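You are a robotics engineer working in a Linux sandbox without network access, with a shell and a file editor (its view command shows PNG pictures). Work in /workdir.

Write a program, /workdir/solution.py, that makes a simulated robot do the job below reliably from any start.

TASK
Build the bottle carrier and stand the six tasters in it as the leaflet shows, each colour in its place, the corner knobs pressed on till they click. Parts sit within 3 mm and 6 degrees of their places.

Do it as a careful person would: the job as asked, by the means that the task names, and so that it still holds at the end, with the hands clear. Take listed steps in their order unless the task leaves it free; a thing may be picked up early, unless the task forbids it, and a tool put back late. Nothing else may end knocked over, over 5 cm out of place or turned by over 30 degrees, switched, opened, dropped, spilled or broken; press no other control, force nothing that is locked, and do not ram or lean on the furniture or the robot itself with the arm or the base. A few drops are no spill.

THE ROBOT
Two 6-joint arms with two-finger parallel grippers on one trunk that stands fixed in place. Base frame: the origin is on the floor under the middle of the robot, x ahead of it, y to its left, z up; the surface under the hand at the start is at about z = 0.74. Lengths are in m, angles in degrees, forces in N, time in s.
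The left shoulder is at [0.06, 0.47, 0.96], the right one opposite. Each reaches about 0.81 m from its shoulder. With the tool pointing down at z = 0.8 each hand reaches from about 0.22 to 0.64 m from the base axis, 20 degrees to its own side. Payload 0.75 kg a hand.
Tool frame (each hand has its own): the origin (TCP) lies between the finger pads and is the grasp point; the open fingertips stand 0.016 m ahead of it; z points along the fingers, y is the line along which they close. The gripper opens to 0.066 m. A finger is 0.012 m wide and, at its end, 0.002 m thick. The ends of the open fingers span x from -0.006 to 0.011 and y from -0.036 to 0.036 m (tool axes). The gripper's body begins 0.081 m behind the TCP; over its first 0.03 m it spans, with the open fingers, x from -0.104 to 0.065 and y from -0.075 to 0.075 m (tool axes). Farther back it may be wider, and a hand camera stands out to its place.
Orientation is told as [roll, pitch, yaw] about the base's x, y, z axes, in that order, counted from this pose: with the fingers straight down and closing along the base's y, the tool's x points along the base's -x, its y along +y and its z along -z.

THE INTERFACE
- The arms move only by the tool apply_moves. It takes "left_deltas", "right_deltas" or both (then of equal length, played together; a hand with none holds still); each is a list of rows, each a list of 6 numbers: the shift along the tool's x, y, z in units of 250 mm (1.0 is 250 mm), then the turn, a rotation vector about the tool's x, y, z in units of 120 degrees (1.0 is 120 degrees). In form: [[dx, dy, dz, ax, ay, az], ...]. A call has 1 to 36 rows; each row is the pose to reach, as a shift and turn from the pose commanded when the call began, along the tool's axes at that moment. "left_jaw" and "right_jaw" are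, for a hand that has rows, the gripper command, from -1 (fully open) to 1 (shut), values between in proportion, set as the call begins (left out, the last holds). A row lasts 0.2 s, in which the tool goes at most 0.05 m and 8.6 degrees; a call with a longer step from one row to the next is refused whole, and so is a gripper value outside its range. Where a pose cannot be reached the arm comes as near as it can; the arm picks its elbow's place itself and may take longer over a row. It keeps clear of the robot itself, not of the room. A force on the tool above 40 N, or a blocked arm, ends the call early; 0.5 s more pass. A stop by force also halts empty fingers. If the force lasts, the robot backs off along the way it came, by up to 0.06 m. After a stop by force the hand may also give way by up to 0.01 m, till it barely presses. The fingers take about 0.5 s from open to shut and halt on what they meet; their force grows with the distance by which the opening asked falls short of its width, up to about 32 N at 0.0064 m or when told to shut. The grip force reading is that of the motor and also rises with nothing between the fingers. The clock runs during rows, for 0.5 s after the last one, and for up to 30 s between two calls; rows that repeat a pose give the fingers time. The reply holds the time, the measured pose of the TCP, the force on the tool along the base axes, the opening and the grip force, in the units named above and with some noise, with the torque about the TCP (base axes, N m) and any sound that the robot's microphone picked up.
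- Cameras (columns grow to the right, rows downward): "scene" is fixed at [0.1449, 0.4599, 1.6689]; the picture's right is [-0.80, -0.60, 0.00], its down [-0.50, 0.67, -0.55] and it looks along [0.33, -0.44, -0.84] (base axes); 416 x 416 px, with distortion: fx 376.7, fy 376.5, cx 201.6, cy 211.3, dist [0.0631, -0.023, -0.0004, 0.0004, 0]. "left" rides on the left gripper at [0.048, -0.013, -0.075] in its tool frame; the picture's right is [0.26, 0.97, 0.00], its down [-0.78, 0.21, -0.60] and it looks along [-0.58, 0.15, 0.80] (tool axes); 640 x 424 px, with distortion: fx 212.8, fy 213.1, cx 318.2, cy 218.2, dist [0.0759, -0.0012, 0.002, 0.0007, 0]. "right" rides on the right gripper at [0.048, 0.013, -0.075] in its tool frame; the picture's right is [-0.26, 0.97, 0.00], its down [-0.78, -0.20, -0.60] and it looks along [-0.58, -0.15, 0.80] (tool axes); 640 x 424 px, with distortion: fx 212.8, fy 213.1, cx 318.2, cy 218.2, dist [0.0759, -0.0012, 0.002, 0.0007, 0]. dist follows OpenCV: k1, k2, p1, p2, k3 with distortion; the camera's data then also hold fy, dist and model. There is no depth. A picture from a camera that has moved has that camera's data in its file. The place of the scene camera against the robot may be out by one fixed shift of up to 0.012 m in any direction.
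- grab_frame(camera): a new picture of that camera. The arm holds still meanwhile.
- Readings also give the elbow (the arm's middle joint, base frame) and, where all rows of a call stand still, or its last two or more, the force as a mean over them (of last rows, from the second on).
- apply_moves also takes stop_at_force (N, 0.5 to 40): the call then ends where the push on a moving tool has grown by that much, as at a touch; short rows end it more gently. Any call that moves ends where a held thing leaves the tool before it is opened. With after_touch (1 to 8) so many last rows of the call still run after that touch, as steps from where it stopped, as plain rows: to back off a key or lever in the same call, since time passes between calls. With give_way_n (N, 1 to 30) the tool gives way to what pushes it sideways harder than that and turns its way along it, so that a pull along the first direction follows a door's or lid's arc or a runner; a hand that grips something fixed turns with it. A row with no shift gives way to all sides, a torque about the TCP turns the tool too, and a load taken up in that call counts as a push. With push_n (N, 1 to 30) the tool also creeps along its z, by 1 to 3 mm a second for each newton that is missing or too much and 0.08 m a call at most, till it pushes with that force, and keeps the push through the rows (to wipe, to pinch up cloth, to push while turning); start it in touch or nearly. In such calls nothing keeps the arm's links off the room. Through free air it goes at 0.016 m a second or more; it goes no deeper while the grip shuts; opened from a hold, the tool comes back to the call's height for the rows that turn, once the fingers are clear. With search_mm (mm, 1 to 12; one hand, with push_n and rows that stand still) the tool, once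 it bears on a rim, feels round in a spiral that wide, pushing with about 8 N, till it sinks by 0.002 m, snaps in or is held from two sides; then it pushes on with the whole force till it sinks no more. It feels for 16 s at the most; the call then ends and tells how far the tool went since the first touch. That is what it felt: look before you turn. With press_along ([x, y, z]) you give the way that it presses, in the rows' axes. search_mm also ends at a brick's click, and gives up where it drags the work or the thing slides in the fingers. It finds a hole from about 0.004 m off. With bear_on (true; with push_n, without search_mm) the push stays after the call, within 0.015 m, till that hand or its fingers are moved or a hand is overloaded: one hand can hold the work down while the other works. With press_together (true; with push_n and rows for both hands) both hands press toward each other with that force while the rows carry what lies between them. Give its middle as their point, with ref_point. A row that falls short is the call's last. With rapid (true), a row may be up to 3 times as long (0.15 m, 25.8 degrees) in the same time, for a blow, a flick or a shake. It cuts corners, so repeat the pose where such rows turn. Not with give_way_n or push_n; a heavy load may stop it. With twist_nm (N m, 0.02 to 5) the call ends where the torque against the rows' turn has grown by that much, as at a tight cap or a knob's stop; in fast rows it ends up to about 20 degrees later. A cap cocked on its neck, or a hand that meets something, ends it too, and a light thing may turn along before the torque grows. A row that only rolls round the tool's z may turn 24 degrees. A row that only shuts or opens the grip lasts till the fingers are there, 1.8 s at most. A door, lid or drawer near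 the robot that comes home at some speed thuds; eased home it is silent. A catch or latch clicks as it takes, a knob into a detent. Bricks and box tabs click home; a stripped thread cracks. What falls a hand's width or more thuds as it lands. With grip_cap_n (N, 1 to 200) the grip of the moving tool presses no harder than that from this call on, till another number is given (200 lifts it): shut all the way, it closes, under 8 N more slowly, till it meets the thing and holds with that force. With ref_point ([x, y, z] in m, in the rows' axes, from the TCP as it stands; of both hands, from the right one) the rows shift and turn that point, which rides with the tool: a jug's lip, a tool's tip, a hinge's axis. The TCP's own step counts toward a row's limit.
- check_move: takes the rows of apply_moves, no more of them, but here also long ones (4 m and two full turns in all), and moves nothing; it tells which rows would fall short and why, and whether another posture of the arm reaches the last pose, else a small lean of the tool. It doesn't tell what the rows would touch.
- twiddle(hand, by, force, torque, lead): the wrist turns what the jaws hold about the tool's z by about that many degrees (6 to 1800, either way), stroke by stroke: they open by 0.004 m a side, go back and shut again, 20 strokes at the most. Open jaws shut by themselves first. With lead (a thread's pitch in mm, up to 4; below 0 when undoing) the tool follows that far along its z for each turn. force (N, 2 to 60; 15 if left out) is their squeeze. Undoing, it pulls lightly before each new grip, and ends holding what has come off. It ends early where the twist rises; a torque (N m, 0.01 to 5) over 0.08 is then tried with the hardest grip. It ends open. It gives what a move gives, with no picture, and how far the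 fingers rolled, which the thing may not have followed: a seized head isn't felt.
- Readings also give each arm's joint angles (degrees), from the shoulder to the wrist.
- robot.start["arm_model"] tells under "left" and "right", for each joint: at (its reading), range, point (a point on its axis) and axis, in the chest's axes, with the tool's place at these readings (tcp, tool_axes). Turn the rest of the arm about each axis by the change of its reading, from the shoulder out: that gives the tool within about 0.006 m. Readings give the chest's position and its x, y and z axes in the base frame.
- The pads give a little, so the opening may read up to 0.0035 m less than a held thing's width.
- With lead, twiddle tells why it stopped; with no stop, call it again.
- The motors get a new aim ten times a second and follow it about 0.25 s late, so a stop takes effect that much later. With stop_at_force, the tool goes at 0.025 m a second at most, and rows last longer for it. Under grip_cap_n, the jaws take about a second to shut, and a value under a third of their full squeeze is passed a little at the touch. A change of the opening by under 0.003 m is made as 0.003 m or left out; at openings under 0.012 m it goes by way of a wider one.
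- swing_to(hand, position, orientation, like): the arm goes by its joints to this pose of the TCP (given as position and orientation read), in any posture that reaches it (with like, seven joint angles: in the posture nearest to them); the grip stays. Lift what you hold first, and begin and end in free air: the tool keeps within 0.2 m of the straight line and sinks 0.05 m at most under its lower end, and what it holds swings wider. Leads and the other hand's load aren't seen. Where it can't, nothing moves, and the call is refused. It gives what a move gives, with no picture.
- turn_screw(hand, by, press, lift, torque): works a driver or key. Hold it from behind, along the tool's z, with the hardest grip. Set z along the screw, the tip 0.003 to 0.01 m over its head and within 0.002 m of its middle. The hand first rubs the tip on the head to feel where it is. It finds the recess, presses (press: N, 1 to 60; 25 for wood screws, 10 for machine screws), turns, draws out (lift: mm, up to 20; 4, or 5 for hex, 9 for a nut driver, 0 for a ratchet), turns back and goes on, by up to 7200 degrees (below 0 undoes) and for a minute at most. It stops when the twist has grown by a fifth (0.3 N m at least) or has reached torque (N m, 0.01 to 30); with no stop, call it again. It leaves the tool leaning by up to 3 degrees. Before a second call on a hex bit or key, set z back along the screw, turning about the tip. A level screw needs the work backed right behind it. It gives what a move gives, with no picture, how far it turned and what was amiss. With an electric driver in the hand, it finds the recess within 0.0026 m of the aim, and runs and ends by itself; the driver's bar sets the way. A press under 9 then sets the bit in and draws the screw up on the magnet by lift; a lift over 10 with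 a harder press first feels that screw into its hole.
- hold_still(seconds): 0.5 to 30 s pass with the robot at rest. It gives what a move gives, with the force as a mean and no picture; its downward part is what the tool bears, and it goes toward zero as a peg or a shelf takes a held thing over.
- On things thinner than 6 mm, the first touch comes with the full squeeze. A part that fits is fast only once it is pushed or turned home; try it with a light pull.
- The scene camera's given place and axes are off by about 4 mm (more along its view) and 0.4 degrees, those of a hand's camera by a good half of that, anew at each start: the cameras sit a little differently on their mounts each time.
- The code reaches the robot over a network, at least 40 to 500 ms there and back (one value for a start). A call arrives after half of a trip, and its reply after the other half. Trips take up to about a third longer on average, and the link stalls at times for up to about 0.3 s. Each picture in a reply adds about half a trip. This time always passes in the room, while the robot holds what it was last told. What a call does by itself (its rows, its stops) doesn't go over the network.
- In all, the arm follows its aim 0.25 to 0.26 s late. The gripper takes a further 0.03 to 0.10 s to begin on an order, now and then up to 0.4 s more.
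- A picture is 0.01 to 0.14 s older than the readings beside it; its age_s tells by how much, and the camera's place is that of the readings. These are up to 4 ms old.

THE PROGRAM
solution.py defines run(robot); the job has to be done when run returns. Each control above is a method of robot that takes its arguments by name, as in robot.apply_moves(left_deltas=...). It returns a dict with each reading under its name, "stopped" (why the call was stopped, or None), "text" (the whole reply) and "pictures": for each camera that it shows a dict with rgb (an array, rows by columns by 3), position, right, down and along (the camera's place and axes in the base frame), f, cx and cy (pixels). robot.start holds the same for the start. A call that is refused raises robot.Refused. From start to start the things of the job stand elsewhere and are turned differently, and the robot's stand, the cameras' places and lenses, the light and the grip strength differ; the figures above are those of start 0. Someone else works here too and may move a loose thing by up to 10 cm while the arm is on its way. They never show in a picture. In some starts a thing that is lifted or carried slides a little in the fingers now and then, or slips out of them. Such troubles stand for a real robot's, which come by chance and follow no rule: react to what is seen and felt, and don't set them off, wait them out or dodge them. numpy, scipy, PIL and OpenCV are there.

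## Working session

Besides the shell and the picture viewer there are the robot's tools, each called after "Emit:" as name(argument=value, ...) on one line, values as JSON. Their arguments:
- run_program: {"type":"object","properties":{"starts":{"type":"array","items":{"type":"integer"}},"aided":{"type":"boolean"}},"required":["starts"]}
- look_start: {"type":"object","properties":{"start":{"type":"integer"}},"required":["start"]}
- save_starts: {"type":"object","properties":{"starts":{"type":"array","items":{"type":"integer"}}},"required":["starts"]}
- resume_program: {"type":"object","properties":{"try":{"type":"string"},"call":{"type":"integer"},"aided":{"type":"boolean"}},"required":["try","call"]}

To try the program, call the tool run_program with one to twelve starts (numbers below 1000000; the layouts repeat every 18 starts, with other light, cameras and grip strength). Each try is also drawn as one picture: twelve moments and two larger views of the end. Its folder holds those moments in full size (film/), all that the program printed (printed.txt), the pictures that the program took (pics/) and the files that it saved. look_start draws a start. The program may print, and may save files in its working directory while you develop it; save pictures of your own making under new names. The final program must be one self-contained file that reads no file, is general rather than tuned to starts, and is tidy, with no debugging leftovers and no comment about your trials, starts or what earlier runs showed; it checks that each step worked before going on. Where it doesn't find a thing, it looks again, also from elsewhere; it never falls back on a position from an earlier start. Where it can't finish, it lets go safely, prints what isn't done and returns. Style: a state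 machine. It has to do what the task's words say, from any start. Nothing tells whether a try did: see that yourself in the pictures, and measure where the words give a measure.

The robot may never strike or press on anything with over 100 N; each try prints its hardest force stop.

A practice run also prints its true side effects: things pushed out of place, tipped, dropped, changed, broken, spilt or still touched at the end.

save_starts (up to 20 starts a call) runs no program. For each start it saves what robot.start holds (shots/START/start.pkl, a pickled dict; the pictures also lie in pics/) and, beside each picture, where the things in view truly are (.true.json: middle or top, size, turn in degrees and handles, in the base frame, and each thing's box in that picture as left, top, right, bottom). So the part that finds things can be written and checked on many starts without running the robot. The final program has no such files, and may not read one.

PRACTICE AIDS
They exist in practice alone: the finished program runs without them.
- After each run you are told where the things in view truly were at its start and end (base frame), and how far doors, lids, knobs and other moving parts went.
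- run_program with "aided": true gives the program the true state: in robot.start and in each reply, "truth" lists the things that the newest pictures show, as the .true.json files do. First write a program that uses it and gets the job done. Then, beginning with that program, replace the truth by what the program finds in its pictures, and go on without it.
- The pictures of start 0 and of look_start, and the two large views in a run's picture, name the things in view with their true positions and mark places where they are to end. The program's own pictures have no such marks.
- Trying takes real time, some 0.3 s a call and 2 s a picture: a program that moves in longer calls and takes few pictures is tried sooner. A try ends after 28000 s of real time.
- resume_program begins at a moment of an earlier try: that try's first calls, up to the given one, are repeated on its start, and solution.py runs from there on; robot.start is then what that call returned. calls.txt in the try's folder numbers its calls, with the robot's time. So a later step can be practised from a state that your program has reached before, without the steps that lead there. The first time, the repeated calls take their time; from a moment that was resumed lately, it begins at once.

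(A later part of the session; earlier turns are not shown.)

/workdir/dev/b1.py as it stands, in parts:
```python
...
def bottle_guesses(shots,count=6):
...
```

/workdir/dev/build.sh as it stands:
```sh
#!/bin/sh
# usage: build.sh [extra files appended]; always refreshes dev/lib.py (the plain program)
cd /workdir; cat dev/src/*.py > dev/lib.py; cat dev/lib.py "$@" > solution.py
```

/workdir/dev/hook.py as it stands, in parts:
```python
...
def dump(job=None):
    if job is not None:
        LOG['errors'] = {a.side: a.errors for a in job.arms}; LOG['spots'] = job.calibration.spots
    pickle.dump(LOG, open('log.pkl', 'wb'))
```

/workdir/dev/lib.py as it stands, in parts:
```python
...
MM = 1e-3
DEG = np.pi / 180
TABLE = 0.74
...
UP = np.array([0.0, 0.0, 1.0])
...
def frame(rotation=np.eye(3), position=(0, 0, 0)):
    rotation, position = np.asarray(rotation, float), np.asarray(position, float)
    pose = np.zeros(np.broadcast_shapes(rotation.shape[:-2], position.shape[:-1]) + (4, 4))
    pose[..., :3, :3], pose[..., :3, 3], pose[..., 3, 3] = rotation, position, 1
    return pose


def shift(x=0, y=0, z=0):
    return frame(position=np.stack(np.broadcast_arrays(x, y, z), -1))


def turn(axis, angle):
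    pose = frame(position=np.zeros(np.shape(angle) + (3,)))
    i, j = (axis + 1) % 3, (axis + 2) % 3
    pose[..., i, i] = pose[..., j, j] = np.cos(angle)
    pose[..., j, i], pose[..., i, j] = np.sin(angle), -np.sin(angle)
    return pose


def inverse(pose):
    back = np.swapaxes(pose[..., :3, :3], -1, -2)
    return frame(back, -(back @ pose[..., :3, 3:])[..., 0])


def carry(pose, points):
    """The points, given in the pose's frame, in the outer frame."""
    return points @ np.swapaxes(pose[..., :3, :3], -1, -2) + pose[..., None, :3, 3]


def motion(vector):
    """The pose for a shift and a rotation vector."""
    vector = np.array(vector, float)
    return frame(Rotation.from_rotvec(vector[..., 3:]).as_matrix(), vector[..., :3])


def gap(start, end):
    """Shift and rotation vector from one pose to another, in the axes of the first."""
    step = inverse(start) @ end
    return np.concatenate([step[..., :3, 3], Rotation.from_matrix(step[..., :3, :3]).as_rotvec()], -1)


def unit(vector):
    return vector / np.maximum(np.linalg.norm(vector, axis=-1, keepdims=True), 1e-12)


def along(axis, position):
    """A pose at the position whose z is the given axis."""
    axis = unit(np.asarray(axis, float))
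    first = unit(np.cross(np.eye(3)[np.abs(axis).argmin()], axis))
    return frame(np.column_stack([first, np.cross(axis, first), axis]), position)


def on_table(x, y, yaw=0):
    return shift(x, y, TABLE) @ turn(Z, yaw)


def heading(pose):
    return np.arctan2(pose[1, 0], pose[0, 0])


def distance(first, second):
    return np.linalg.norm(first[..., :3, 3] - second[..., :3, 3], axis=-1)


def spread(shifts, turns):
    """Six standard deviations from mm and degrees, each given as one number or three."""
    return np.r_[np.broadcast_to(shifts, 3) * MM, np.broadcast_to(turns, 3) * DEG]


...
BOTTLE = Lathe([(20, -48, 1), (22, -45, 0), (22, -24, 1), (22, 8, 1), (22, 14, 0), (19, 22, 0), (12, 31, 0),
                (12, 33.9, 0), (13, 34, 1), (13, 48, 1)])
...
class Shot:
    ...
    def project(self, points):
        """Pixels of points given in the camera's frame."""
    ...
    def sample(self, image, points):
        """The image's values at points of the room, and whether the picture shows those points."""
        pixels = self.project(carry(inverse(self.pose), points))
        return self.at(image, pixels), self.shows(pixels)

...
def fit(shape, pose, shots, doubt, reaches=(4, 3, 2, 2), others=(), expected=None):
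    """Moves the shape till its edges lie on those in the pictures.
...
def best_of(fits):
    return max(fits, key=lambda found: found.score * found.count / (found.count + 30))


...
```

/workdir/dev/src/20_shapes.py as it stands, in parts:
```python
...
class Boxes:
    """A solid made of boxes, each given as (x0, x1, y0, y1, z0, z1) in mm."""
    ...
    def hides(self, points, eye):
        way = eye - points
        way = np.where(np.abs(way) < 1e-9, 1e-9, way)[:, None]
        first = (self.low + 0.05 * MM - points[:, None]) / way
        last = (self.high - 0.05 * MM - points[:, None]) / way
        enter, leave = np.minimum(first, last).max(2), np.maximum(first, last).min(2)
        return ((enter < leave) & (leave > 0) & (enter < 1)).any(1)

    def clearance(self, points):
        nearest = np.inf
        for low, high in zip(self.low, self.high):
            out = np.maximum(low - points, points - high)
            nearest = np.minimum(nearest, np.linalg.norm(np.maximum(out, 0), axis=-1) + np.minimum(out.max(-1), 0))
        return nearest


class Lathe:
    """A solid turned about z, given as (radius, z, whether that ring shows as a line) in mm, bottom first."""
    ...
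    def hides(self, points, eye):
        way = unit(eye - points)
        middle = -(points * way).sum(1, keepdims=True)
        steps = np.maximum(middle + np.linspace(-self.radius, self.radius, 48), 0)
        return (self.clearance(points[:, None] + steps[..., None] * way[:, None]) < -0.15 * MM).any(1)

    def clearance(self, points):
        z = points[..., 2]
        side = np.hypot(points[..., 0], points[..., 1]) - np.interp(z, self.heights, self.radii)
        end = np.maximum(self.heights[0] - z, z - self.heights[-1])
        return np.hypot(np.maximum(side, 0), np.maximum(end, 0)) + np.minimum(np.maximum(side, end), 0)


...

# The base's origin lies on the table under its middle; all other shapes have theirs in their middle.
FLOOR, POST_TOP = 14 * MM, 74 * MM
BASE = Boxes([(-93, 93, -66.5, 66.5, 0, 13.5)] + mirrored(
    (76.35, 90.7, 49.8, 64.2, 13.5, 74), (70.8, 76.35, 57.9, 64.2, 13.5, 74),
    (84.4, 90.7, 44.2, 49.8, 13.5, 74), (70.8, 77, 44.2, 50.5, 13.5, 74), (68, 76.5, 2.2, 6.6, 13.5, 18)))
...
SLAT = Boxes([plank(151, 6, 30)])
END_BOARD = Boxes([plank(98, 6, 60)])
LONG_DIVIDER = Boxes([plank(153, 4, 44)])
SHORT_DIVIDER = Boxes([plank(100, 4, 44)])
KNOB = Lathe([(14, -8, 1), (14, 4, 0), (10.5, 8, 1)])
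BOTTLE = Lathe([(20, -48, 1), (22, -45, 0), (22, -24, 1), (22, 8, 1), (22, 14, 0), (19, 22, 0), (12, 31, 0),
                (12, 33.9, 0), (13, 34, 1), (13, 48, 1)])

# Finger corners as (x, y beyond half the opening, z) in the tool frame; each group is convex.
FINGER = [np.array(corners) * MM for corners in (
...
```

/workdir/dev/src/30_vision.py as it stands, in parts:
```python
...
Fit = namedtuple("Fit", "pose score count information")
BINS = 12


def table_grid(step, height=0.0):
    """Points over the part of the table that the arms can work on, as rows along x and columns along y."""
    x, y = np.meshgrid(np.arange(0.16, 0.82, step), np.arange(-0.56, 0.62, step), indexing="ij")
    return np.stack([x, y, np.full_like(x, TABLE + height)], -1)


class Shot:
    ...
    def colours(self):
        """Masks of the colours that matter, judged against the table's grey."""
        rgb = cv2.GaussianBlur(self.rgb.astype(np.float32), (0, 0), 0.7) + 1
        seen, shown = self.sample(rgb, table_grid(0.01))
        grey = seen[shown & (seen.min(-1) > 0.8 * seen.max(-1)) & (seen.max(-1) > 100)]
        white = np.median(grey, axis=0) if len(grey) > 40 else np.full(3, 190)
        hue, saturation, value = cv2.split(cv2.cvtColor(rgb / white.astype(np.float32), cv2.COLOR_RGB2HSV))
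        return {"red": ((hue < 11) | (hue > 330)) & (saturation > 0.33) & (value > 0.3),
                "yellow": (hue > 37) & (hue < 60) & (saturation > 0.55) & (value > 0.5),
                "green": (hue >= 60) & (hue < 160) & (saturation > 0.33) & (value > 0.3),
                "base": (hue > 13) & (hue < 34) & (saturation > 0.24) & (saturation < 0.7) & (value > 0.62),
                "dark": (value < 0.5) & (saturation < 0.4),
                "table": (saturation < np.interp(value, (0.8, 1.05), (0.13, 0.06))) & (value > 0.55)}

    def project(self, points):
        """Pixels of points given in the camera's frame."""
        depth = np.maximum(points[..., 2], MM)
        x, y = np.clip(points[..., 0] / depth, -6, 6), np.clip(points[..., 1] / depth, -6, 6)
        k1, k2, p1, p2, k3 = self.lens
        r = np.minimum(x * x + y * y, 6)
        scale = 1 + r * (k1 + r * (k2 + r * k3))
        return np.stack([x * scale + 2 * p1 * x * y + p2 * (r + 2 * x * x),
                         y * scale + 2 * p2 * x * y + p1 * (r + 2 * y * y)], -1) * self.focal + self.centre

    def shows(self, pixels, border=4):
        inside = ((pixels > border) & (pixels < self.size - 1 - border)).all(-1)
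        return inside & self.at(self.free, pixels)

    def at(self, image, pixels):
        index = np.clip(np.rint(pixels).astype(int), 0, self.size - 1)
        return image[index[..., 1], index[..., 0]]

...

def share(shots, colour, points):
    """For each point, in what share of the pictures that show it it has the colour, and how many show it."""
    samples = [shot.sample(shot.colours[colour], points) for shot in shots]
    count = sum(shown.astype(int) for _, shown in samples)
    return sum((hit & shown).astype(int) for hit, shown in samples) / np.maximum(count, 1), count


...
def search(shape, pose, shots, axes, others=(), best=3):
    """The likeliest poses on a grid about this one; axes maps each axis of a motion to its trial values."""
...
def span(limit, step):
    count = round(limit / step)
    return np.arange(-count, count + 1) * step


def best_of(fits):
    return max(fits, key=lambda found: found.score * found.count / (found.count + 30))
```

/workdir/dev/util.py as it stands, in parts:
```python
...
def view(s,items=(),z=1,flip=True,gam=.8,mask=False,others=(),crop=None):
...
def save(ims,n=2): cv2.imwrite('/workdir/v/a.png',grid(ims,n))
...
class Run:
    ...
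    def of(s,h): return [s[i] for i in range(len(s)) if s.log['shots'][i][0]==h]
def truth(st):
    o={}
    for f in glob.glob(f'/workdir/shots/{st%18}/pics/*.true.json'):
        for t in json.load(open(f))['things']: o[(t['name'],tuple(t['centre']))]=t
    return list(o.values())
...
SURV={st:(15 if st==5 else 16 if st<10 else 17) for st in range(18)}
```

View /workdir/v/a.png

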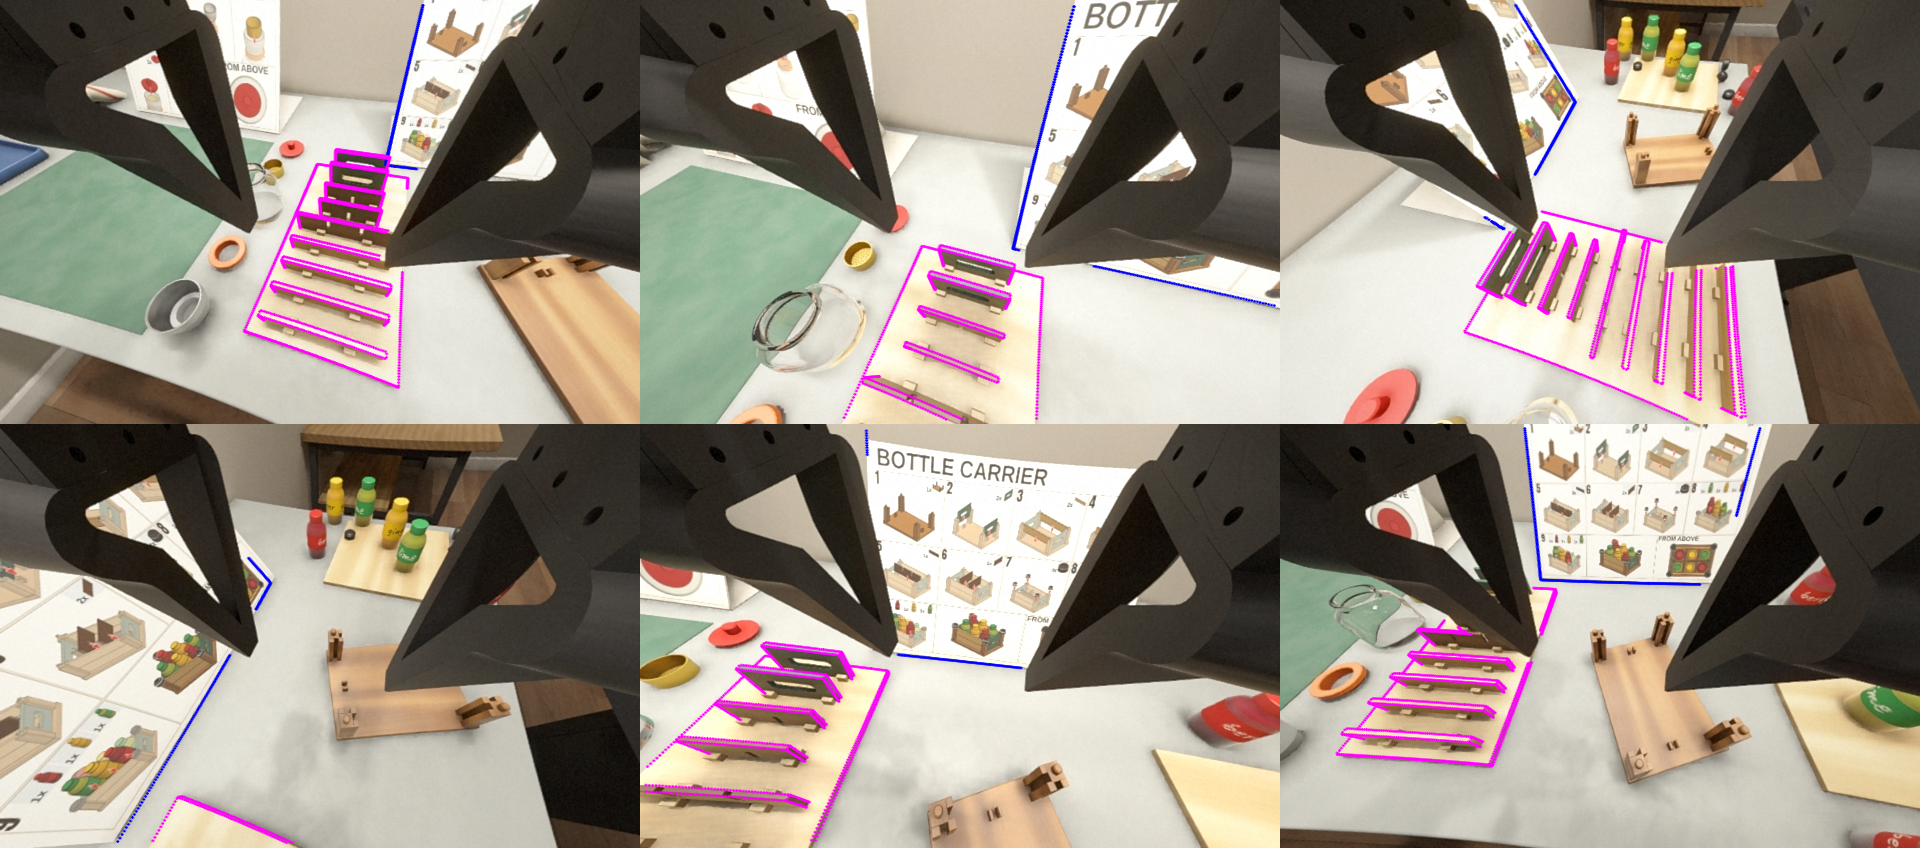

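```bash
cd /workdir
cat > dev/m3.py <<'E'
from b1 import *
ims=[]
for st,c in ((15,(.355,-.12)),(4,(.659,-.166)),(14,(.29,-.114)),(9,(.308,-.186))):
    R=Run(SURV[st],st); S=R.of('right'); G=[p for m,p in bottle_guesses(S,7)]; p=min(G,key=lambda p:np.linalg.norm(p[:2,3]-c))
    ax=p[:3,2]*[1,1,0]; f=best_of(fit(BOTTLE,along(k*ax,[*p[:2,3],.762])@shift(z=d),S,spread(8,(10,10,.01)),(8,5,3,2,2)) for k in(1,-1) for d in(-.02,-.01,0,.01,.02)); P=f.pose
    print(st,f.score,f.count,P[:3,3],P[:3,2])
    def merit(s):
        e=(inverse(P)@s.pose)[:3,3]; return s.sample(s.free,carry(P,BOTTLE.skin))[1].mean()**4*(np.hypot(*e[:2])/np.linalg.norm(e))**6/np.linalg.norm(e)
    s=max(S,key=merit); e=(inverse(P)@s.pose)[:3,3]; Q=P@turn(Z,np.arctan2(e[1],e[0]))
    z,y=np.meshgrid(np.arange(-55,55,.125)*MM,np.arange(-27,27,.125)*MM); g=np.stack([0*y,y,z],-1)
    im=cv2.remap(np.ascontiguousarray(s.rgb[...,::-1]),s.project(carry(inverse(s.pose)@Q,g)).astype(np.float32),None,cv2.INTER_CUBIC)
    for v in range(-50,51,10): im[::4,(v+55)*8]=(255,0,0)
    for v in range(-20,21,10): im[(v+27)*8,::4]=(255,0,0)
    for r,h in zip(BOTTLE.radii,BOTTLE.heights):
        for k in(1,-1): cv2.circle(im,(int((h*1e3+55)*8),int((k*r*1e3+27)*8)),3,(255,0,255),-1)
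    ims.append(im); print(e)
save(ims,2)
E
time python dev/m3.py
```

```text
15 0.0 0 [ 0.44 -0.25  0.76] [0. 0. 0.]
[0. 0. 0.]
4 0.578992 2857 [ 0.66 -0.17  0.76] [ 0.98 -0.18 -0.  ]
[-0.27  0.3  -0.06]
14 0.4815216 1477 [ 0.29 -0.12  0.76] [-0.74  0.67 -0.02]
[-0.04  0.3   0.05]
9 0.32284948 1100 [ 0.3  -0.19  0.76] [-0.87  0.49 -0.07]
[ 0.07  0.3  -0.03]/workdir/dev/m3.py:8: RuntimeWarning: invalid value encountered in scalar divide
  e=(inverse(P)@s.pose)[:3,3]; return s.sample(s.free,carry(P,BOTTLE.skin))[1].mean()**4*(np.hypot(*e[:2])/np.linalg.norm(e))**6/np.linalg.norm(e)

real	0m14.434s
user	0m14.011s
sys	0m0.481s
```

View /workdir/v/a.png

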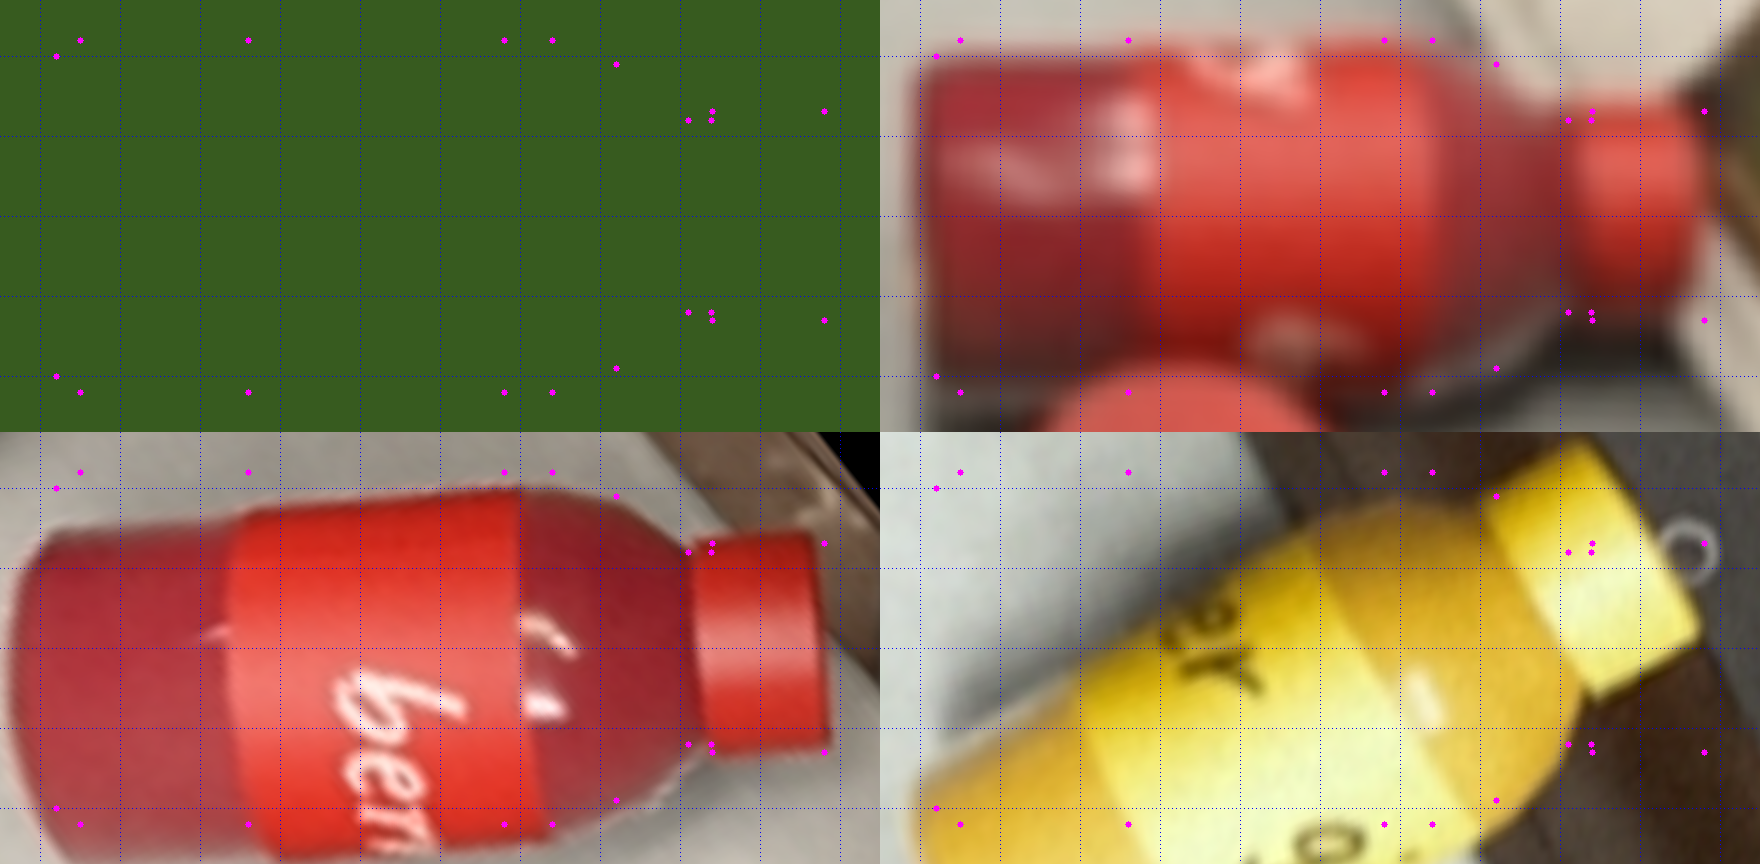

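```bash
cd /workdir && python - <<'E'
import re
p='dev/src/30_vision.py'; s=open(p).read()
a=s.index('        return {"red"'); b=s.index('    def project')
s=s[:a]+'''        hue = np.where(hue > 330, hue - 360, hue)
        vivid = (value > 0.3) & (saturation > np.interp(hue, *VIVID))
        return {"vivid": vivid, "red": vivid & (hue < 20), "yellow": vivid & (hue > 33) & (hue < 47),
                "green": vivid & (hue > 85),
                "base": (hue > 18) & (hue < 35) & (saturation > 0.24) & (saturation < 0.7) & (value > 0.62),
                "wood": (hue > 30) & (hue < 65) & (saturation > 0.1) & (value > 0.6) & ~vivid,
                "dark": np.clip((0.85 - value) / 0.35, 0, 1) * (saturation * value < 0.14),
                "table": (saturation < np.interp(value, (0.8, 1.05), (0.13, 0.06))) & (value > 0.55)}

    def only(self, colour):
        """The same picture with nothing left in it but the mask of one colour."""
        plain = copy(self)
        plain.light = cv2.GaussianBlur(self.colours[colour].astype(np.float32), (0, 0), 1.5)[..., None].repeat(3, 2)
        return plain

'''+s[b:]
s=s.replace('BINS = 12\n','''BINS = 12
# Hues, and the saturation from which each of them counts as the colour of a bottle.
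VIVID = (5, 12, 16, 20, 33, 36, 41, 47, 55, 70, 160, 170), (0.22, 0.45, 0.55, 1, 1, 0.55, 0.42, 0.33, 0.26, 0.2, 0.16, 1)
''')
a=s.index('def share'); b=s.index('def fit')
s=s[:a]+'''def share(shots, colour, points, unless=None):
    """For each point, in what share of the pictures that show it it has the colour; few pictures count for less."""
    total, count = 0, 0.5
    for shot in shots:
        pixels = shot.project(carry(inverse(shot.pose), points))
        shown = shot.shows(pixels) & ~shot.at(shot.colours[unless], pixels) if unless else shot.shows(pixels)
        total, count = total + shot.at(shot.colours[colour], pixels) * shown, count + shown
    return total / count


'''+s[b:]
s=s.replace('''def table_grid(step, height=0.0):
    """Points over the part of the table that the arms can work on, as rows along x and columns along y."""
    x, y = np.meshgrid(np.arange(0.16, 0.82, step), np.arange(-0.56, 0.62, step), indexing="ij")
    return np.stack([x, y, np.full_like(x, TABLE + height)], -1)
''','''def table_grid(step, heights, left=0.66):
    """Points at these heights over the part of the table that the arms can work on, indexed by x, y and height."""
    axes = np.arange(0.16, 0.80, step), np.arange(-0.56, left, step), TABLE + np.atleast_1d(heights)
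    return np.stack(np.meshgrid(*axes, indexing="ij"), -1)
''')
s=s.replace('table_grid(0.01))','table_grid(0.01, 0))')
s=s.replace('''def best_of(fits):
    return max(fits, key=lambda found: found.score * found.count / (found.count + 30))
''','''def best_of(fits):
    return max(fits, key=lambda found: found.score * found.count / (found.count + 30))


def clearest(shots, shape, pose, count):
    """The pictures that show the most of the shape."""
    def seen(shot):
        return shot.sample(shot.free, carry(pose, shape.skin))[1].mean() ** 2 / distance(shot.pose, pose)
    return sorted(shots, key=seen)[-count:]
''')
open(p,'w').write(s)
p='dev/src/20_shapes.py'; s=open(p).read()
a=s.index('BOTTLE = '); b=s.index('# Finger corners')
s=s[:a]+'''BOTTLE = Lathe([(20, -48, 1), (22, -45, 0), (22, -22, 1), (22, 11, 1), (21, 17, 0), (18, 25, 0), (12.5, 33.4, 0),
                (13.3, 33.5, 1), (13.3, 48, 1)])
TRAY = Boxes([(-124.5, 124.5, -119.5, 119.5, 0, 10)])
RACK = Boxes([(-95, 95, -164, 164, 0, 10)])
RACKED = [(shape, shift(y=36 * MM * (place - 4), z=10 * MM + shape.high[0, 2])) for place, shape in enumerate(
    4 * [SLAT] + [LONG_DIVIDER] + 2 * [SHORT_DIVIDER] + 2 * [END_BOARD])]
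FULL_RACK = Boxes([np.transpose([shape.low[0] + pose[:3, 3], shape.high[0] + pose[:3, 3]]) / MM
                   for shape, pose in RACKED + [(RACK, np.eye(4))]])

'''+s[b:]
s=s.replace("# The base's origin lies on the table under its middle; all other shapes have theirs in their middle.","# The origins of base, tray and rack lie on the table under their middles; the parts have theirs in their middle.")
open(p,'w').write(s)
E
cat > dev/src/60_finding.py <<'E'


# ---------------------------------------------------------------- finding things

FLAT = spread((20, 20, 1), (0.3, 0.3, 5))
ROUND = spread(10, (25, 25, 0.01))


def peaks(merit, size, count):
    """Indices of the highest local maxima."""
    tops = np.argwhere(merit >= ndimage.maximum_filter(merit, size))
    return tops[np.argsort(-merit[tuple(tops.T)])[:count]]


def slab_guesses(shots, slab, colours, count=3):
    """Poses at which a patch of the slab's size and colours lies on the table."""
    step, half = 5 * MM, slab.high[0]
    grid = table_grid(step, half[2])[:, :, 0]
    inner = np.minimum(sum(share(shots, colour, grid) for colour in colours), 1)
    table = share(shots, "table", grid)
    x, y = np.meshgrid(span(0.22, step), span(0.22, step), indexing="ij")
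    yaws, merit = np.arange(0, np.pi, 5 * DEG), []
    for yaw in yaws:
        out = np.maximum(np.abs(x * np.cos(yaw) + y * np.sin(yaw)) - half[0],
                         np.abs(y * np.cos(yaw) - x * np.sin(yaw)) - half[1])
        inside, around = (cv2.filter2D(image, -1, mask / mask.sum(), borderType=cv2.BORDER_CONSTANT)
                          for image, mask in ((inner, out < 0), (table, (out > 0) & (out < 0.025))))
        merit.append(inside * np.sqrt(np.maximum(around, 0)))
    return [on_table(*grid[i, j, :2], yaws[k]) for k, i, j in peaks(np.array(merit), (9, 11, 11), count)]


def fit_base_loosely(shot, guesses):
    """The base in one picture of a camera whose pose may be off by some degrees."""
    doubt, fits = spread(20, 5), []
    for guess in guesses:
        for tilt in ((0, 0), (1, 1), (1, -1), (-1, 1), (-1, -1)):
            start = guess @ motion(np.r_[0, 0, 0, np.multiply(tilt, 2.5 * DEG), 0])
            fits.append(fit(BASE, start, [shot], doubt, (12, 8, 6, 4, 3, 2, 2)))
            if fits[-1].score > 0.84 and fits[-1].count > 200:
                return fits[-1]
    return best_of(fits)


def find_rack(shots):
    fits = []
    for guess, half_turns in product(slab_guesses(shots, RACK, ("wood", "base", "dark"), 2), (0, 1)):
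        guess = guess @ turn(Z, half_turns * np.pi)
        views = clearest(shots, FULL_RACK, guess, 4)
        axes = {X: span(16 * MM, 4 * MM), Y: span(24 * MM, 2 * MM), 5: span(4.5 * DEG, 1.5 * DEG)}
        fits.append(fit(FULL_RACK, search(FULL_RACK, guess, views, axes)[0], views, FLAT))
    return best_of(fits)


def find_tray(shots):
    fits = []
    for guess in slab_guesses(shots, TRAY, ("wood", "vivid"), 4):
        fits.append(fit(TRAY, guess, clearest(shots, TRAY, guess, 8), FLAT, (12, 8, 5, 3, 2)))
    return best_of(fits)


def table_outline(shots):
    """The corners of the table top, as far as the arms can work on it."""
    grid = table_grid(4 * MM, 0)[:, :, 0]
    grey = ndimage.binary_opening(share(shots, "table", grid, unless="vivid") > 0.5, np.ones((3, 3)))
    labels, _ = ndimage.label(grey)
    large = np.bincount(labels.ravel())[labels] > 150
    return cv2.convexHull(grid[grey & large][:, :2].astype(np.float32))[:, 0].astype(float)


def inside(outline, points):
    """How far within the convex outline the points lie."""
    inward = unit(np.roll(outline, -1, 0) - outline)[:, ::-1] * [-1, 1]
    return (points[..., :2] @ inward.T - (outline * inward).sum(1)).min(-1)


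def rings(*sizes):
    """Points on circles about z, each given as (radius, z) in mm."""
    return np.array([(r * np.cos(a), r * np.sin(a), z) for r, z in sizes for a in np.arange(6) * 60 * DEG]) * MM


def axes_at(*slopes, step):
    """Directions all round, at these angles from straight up; all in degrees."""
    return [(turn(Z, yaw * DEG) @ turn(Y, slope * DEG))[:3, 2]
            for slope in slopes for yaw in range(0, 360 if slope % 180 else 1, step)]


def fit_bottle(guess, shots, others=()):
    views = clearest(shots, BOTTLE, guess, 7)
    rough = fit(BOTTLE, guess, [shot.only("vivid") for shot in views], ROUND, (10, 6, 4), others)
    return best_of(fit(BOTTLE, rough.pose @ shift(z=slip), views, ROUND, (4, 3, 2), others)
                   for slip in span(4 * MM, 4 * MM))


def colour_of(pose, shots):
    """The colour of the bottle at this pose, and how much of it is vivid at all."""
    points = carry(pose, rings((12, -10), (12, 5), (6, 40)))
    shares = {colour: share(shots, colour, points).mean() for colour in ("red", "yellow", "green")}
    return max(shares, key=shares.get), share(shots, "vivid", points).mean()


def find_bottles(shots, others, count):
    """Fits of the likeliest bottles that are not among the other things."""
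    step = 6 * MM
    grid = table_grid(step, np.arange(0, 0.125, step), 0.3)
    evidence = share(shots, "vivid", grid) ** 2
    core = rings((15, -30), (15, -15), (15, 0), (15, 14), (7, 28), (7, 42))
    shell = rings((30, -25), (30, 5), (22, 42), (8, -55), (8, 57))
    found, taken, others = [], list(others), list(others)
    for _ in range(count + 3):
        for shape, pose in taken:
            evidence[shape.clearance(carry(inverse(pose), grid)) < step] = 0
        smooth = ndimage.uniform_filter(evidence, 3)
        middles, trials = grid[smooth >= 0.75 * smooth.max()], []
        for axis in axes_at(0, 68, 90, 102, step=15):
            within, around = (ndimage.map_coordinates(
                evidence, ((middles[:, None] + carry(along(axis, 0 * UP), points) - grid[0, 0, 0]) / step).T,
                order=1).mean(0) for points in (core, shell))
            merit = within - 0.6 * around
            trials.append((merit.max(), along(axis, middles[merit.argmax()])))
        guess = max(trials, key=lambda trial: trial[0])[1]
        bottle = fit_bottle(guess, shots, others)
        taken = [(BOTTLE, guess), (BOTTLE, bottle.pose)]
        if bottle.score > 0.45 and colour_of(bottle.pose, shots)[1] > 0.6:
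            found.append(bottle)
            others.append((BOTTLE, bottle.pose))
        if len(found) == count:
            break
    return found


def fit_knob(middle, shots, others):
    """A knob near this point, however it lies."""
    near = [(shape, pose) for shape, pose in others if np.linalg.norm(pose[:3, 3] - middle) < 0.12 + shape.radius]
    views = [shot for shot in shots if not any(
        shape.hides(*carry(inverse(pose), np.array([middle, shot.pose[:3, 3]]))[:, None])[0] for shape, pose in near)]
    views = clearest(views or shots, KNOB, frame(position=middle), 6)
    middle = fit(KNOB, frame(position=middle), views, ROUND, (6, 4)).pose[:3, 3]
    best = best_of(fit(KNOB, along(axis, middle), views, ROUND, (4, 3)) for axis in axes_at(0, 60, step=90))
    return best_of(fit(KNOB, best.pose @ turn(X, flip), views, ROUND, (3, 2, 2), near) for flip in (0, np.pi))


def find_knobs(shots, others, outline, count):
    """Fits of the likeliest knobs that are not among the other things."""
    grid = table_grid(3 * MM, np.arange(8, 24, 5) * MM, 0.3)
    dark = share(shots, "dark", grid, unless="vivid")
    merit = ndimage.uniform_filter(dark, (7, 7, 1)) - 0.8 * ndimage.uniform_filter(dark, (17, 17, 1))
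    merit[inside(outline, grid) < 0] = 0
    found = []
    for middle in grid[tuple(peaks(merit, 7, count + 8).T)]:
        known = others + [(KNOB, knob.pose) for knob in found]
        if len(found) < count and all(shape.clearance(carry(inverse(pose), middle[None]))[0] > 3 * MM
                                      for shape, pose in known if shape is not TRAY):
            knob = fit_knob(middle, shots, others)
            if knob.score > 0.5:
                found.append(knob)
    return found
E
dev/build.sh; cat > dev/t_find.py <<'E'
from util import *
out={}
for st in map(int,sys.argv[1:]):
    R=Run(SURV[st],st); S=R.of('right'); L=R.of('left'); T=truth(st)
    off=np.r_[np.array(R.log['spots'][0][:2])-[t for t in T if 'base' in t['name']][0]['centre'][:2],0]; B=on_table(*R.log['spots'][0])
    t0=time.time(); rack=find_rack(L); tray=find_tray(S); ol=table_outline(L+S); t1=time.time()
    t=[t for t in T if 'long' in t['name']][0]
    O=[(BASE,B),(TRAY,tray.pose),(RACK,rack.pose)]
    Bs=find_bottles(S,O,6); t2=time.time(); K=find_knobs(S,O+[(BOTTLE,b.pose) for b in Bs],ol,4); t3=time.time()
    print(f'{st} t{t1-t0:.0f},{t2-t1:.0f},{t3-t2:.0f} rack {rack.score:.2f}',(gap(on_table(*(t["centre"]+off)[:2],t["yaw"]*DEG),rack.pose)*U)[[0,1,5]].round(1),f'tray {tray.score:.2f} {(heading(tray.pose)/DEG+45)%90-45:.0f} edge {ol[:,0].min():.3f}')
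    TB=[t for t in T if 'bottle' in t['name']]; o='   B'
    for b in Bs:
        d=[np.linalg.norm(b.pose[:3,3]-off-t['centre']) for t in TB]; c,v=colour_of(b.pose,S); t=TB[np.argmin(d)]
        o+=f" |{b.score:.2f} {v:.2f} d{min(d)*1e3:.0f} {np.arccos(b.pose[2,2])/DEG:.0f}/{t['tilt']:.0f}"+('' if dict(red='b',yellow='g',green='l')[c]==t['name'][0] else '!!')
    print(o); print('   K',' |'.join(f'{k.score:.2f} z{(k.pose[2,3]-TABLE)*1e3:.0f} {np.arccos(k.pose[2,2])/DEG:.0f}' for k in K))
    pickle.dump(dict(base=B,rack=rack.pose,tray=tray.pose,outline=ol,bottles=[(colour_of(b.pose,S)[0],b.pose) for b in Bs],knobs=[k.pose for k in K],errors=R.log['errors']),open(f'/workdir/dev/w{st}.pkl','wb'))
E
rm -f dev/fits.pkl; export OMP_NUM_THREADS=1 OPENBLAS_NUM_THREADS=1; (python dev/t_find.py 0 1 2 3 4 5 6 7 8 > /tmp/a.txt 2>&1 &  python dev/t_find.py 9 10 11 13 14 15 16 17 > /tmp/b.txt 2>&1; wait); cat /tmp/a.txt /tmp/b.txt
```

```text
0 t7,7,1 rack 0.94 [ 0.2 -2.1  0.2] tray 0.88 0 edge 0.248
   B |0.83 0.93 d1 1/0 |0.82 0.93 d2 0/0 |0.86 0.90 d2 0/0 |0.82 0.91 d3 1/0 |0.76 0.90 d2 0/0 |0.76 0.80 d2 1/0
   K 0.78 z13 35 |0.88 z17 2 |0.54 z8 56 |0.90 z4 176
1 t7,6,1 rack 0.91 [ 0.4  2.5 -0.8] tray 0.85 -1 edge 0.248
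   B |0.84 0.92 d2 0/0 |0.84 0.92 d5 1/0 |0.79 0.93 d3 0/0 |0.82 0.92 d3 90/90 |0.72 0.89 d4 0/0 |0.74 0.87 d2 0/0
   K 0.91 z18 2 |0.92 z7 3 |0.83 z13 32 |0.94 z18 2
2 t7,6,1 rack 0.93 [-0.4 -2.1  0.4] tray 0.89 0 edge 0.244
   B |0.77 0.91 d3 0/0 |0.80 0.92 d119 0/0!! |0.75 0.94 d2 1/0 |0.68 0.89 d5 1/0 |0.73 0.89 d4 1/0 |0.66 0.80 d6 6/0
   K 0.86 z18 2 |0.83 z11 140 |0.82 z13 32 |0.89 z8 2
3 t7,8,1 rack 0.88 [-0.9 -1.2  0.1] tray 0.66 -0 edge 0.252
   B |0.72 0.95 d1 0/0 |0.78 0.93 d0 0/0 |0.81 0.90 d2 1/0 |0.49 0.79 d10 12/0 |0.47 0.60 d169 73/90!!
   K 0.89 z18 2 |0.87 z18 2 |0.83 z9 3 |0.93 z8 1
4 t7,7,1 rack 0.89 [-0.4  0.6 -0.1] tray 0.85 -0 edge 0.248
   B |0.78 0.95 d1 0/0 |0.69 0.93 d1 0/0 |0.79 0.93 d0 1/0 |0.76 0.93 d1 0/0 |0.78 0.90 d1 1/0 |0.80 0.94 d2 90/90
   K 0.90 z18 2 |0.81 z13 37 |0.89 z18 3 |0.85 z8 2
5 t7,7,1 rack 0.76 [-0.2  0.3 -0.3] tray 0.82 -0 edge 0.308
   B |0.77 0.95 d1 0/0 |0.80 0.93 d1 1/0 |0.82 0.93 d1 1/0 |0.79 0.89 d2 1/0 |0.75 0.90 d1 0/0 |0.79 0.89 d2 0/0
   K 0.92 z17 2 |0.88 z17 2 |0.88 z18 3 |0.87 z7 1
6 t7,6,1 rack 0.85 [-0.9 -0.2  0.2] tray 0.74 0 edge 0.240
   B |0.78 0.93 d4 1/0 |0.83 0.91 d3 1/0 |0.81 0.90 d2 1/0 |0.67 0.92 d5 3/0 |0.73 0.84 d3 1/0 |0.72 0.72 d2 1/0
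   K 0.81 z9 5 |0.62 z14 4 |0.95 z10 2 |0.80 z8 3
7 t6,7,1 rack 0.93 [-1.3  0.4 -0.2] tray 0.83 -1 edge 0.296
   B |0.81 0.93 d0 0/0 |0.72 0.92 d1 0/0 |0.81 0.93 d1 0/0 |0.81 0.92 d2 0/0 |0.81 0.93 d1 1/0 |0.80 0.90 d1 0/0
   K 0.89 z18 2 |0.88 z11 142 |0.92 z18 1 |0.93 z7 3
8 t7,7,1 rack 0.97 [0.4 0.7 0.3] tray 0.73 0 edge 0.244
   B |0.71 0.92 d2 1/0 |0.73 0.91 d1 86/86 |0.66 0.92 d2 0/0 |0.60 0.87 d2 0/0 |0.72 0.88 d2 1/0 |0.71 0.90 d4 90/90
   K 0.61 z12 10 |0.70 z9 159 |0.81 z13 40 |0.86 z7 2
9 t7,7,1 rack 0.94 [ 0.1 -1.7 -0. ] tray 0.82 0 edge 0.292
   B |0.77 0.93 d1 1/0 |0.80 0.89 d2 0/0 |0.79 0.90 d1 0/0 |0.84 0.87 d2 0/0 |0.80 0.82 d1 1/0 |0.72 0.80 d2 91/90
   K 0.91 z18 3 |0.60 z11 8 |0.91 z18 2 |0.91 z8 2
10 t7,7,1 rack 0.86 [-0.4  2.9 -0.4] tray 0.89 -2 edge 0.252
   B |0.78 0.93 d4 0/0 |0.84 0.92 d5 0/0 |0.80 0.93 d5 0/0 |0.76 0.91 d7 0/0 |0.74 0.85 d6 1/0 |0.77 0.86 d5 0/0
   K 0.65 z12 58 |0.90 z18 2 |0.88 z7 3 |0.85 z8 2
11 t7,7,1 rack 0.91 [ 0.1 -1.9  0.4] tray 0.84 0 edge 0.292
   B |0.80 0.93 d2 1/0 |0.73 0.92 d2 1/0 |0.75 0.91 d2 0/0 |0.72 0.91 d2 0/0 |0.74 0.92 d2 0/0 |0.72 0.84 d1 0/0
   K 0.89 z18 2 |0.92 z18 1 |0.93 z8 2 |0.86 z8 2
13 t7,6,1 rack 0.86 [-0.7 -3.   1.2] tray 0.92 1 edge 0.240
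   B |0.84 0.95 d3 0/0 |0.85 0.93 d5 1/0 |0.77 0.91 d6 1/0 |0.84 0.93 d6 62/62 |0.84 0.86 d9 91/90 |0.80 0.70 d5 1/0
   K 0.94 z18 2 |0.95 z18 2 |0.92 z17 1 |0.92 z8 2
14 t7,7,1 rack 0.95 [-1.   0.1  0.2] tray 0.90 -0 edge 0.248
   B |0.81 0.93 d1 0/0 |0.78 0.91 d1 0/0 |0.72 0.89 d1 91/90 |0.72 0.87 d2 91/90 |0.61 0.91 d5 81/90 |0.72 0.88 d1 0/0
   K 0.91 z18 2 |0.90 z19 3 |0.86 z20 3 |0.78 z8 1
15 t7,7,1 rack 0.85 [-1.   1.1 -0.6] tray 0.85 -0 edge 0.248
   B |0.86 0.93 d1 0/0 |0.87 0.93 d2 0/0 |0.86 0.91 d2 1/0 |0.82 0.90 d2 1/0 |0.78 0.89 d2 1/0 |0.73 0.83 d1 89/90
   K 0.90 z18 2 |0.93 z14 176 |0.92 z8 2 |0.91 z7 2
16 t7,6,1 rack 0.88 [-0.8  1.  -0.7] tray 0.71 -0 edge 0.240
   B |0.65 0.95 d1 0/0 |0.70 0.93 d2 0/0 |0.68 0.91 d1 1/0 |0.73 0.93 d1 1/0 |0.72 0.91 d1 0/0 |0.64 0.92 d2 0/0
   K 0.86 z17 3 |0.74 z13 49 |0.85 z18 1 |0.82 z7 1
17 t6,7,1 rack 0.94 [ 0.  -2.4  0.8] tray 0.87 1 edge 0.248
   B |0.79 0.92 d4 1/0 |0.82 0.94 d3 0/0 |0.80 0.92 d4 1/0 |0.77 0.91 d5 0/0 |0.76 0.89 d4 92/90 |0.80 0.91 d4 1/0
   K 0.91 z18 2 |0.85 z13 33 |0.89 z18 2 |0.94 z9 3
```

```bash
cd /workdir && cat > dev/v_knob.py <<'E'
from util import *
ims=[]
for a in sys.argv[1:]:
    st,k=map(int,a.split(':')); R=Run(SURV[st],st); S=R.of('right'); W=pickle.load(open(f'/workdir/dev/w{st}.pkl','rb')); P=W['knobs'][k]
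    V=[s for s in S if not any(BOTTLE.hides(*carry(inverse(p),np.array([P[:3,3],s.pose[:3,3]]))[:,None])[0] for c,p in W['bottles'])]
    for s in clearest(V,KNOB,P,5):
        im=view(s,[(KNOB,P)],z=4,crop=(180,180),gam=.6); cv2.putText(im,a+f' {np.arccos(P[2,2])/DEG:.0f}',(2,14),0,.5,(0,0,255)); ims.append(im)
save(ims,10)
E
python dev/v_knob.py 0:0 0:2 0:3 2:1 6:1 7:1 8:0 8:1 9:1 10:0 15:1 16:1
```

```text
(no output)
```

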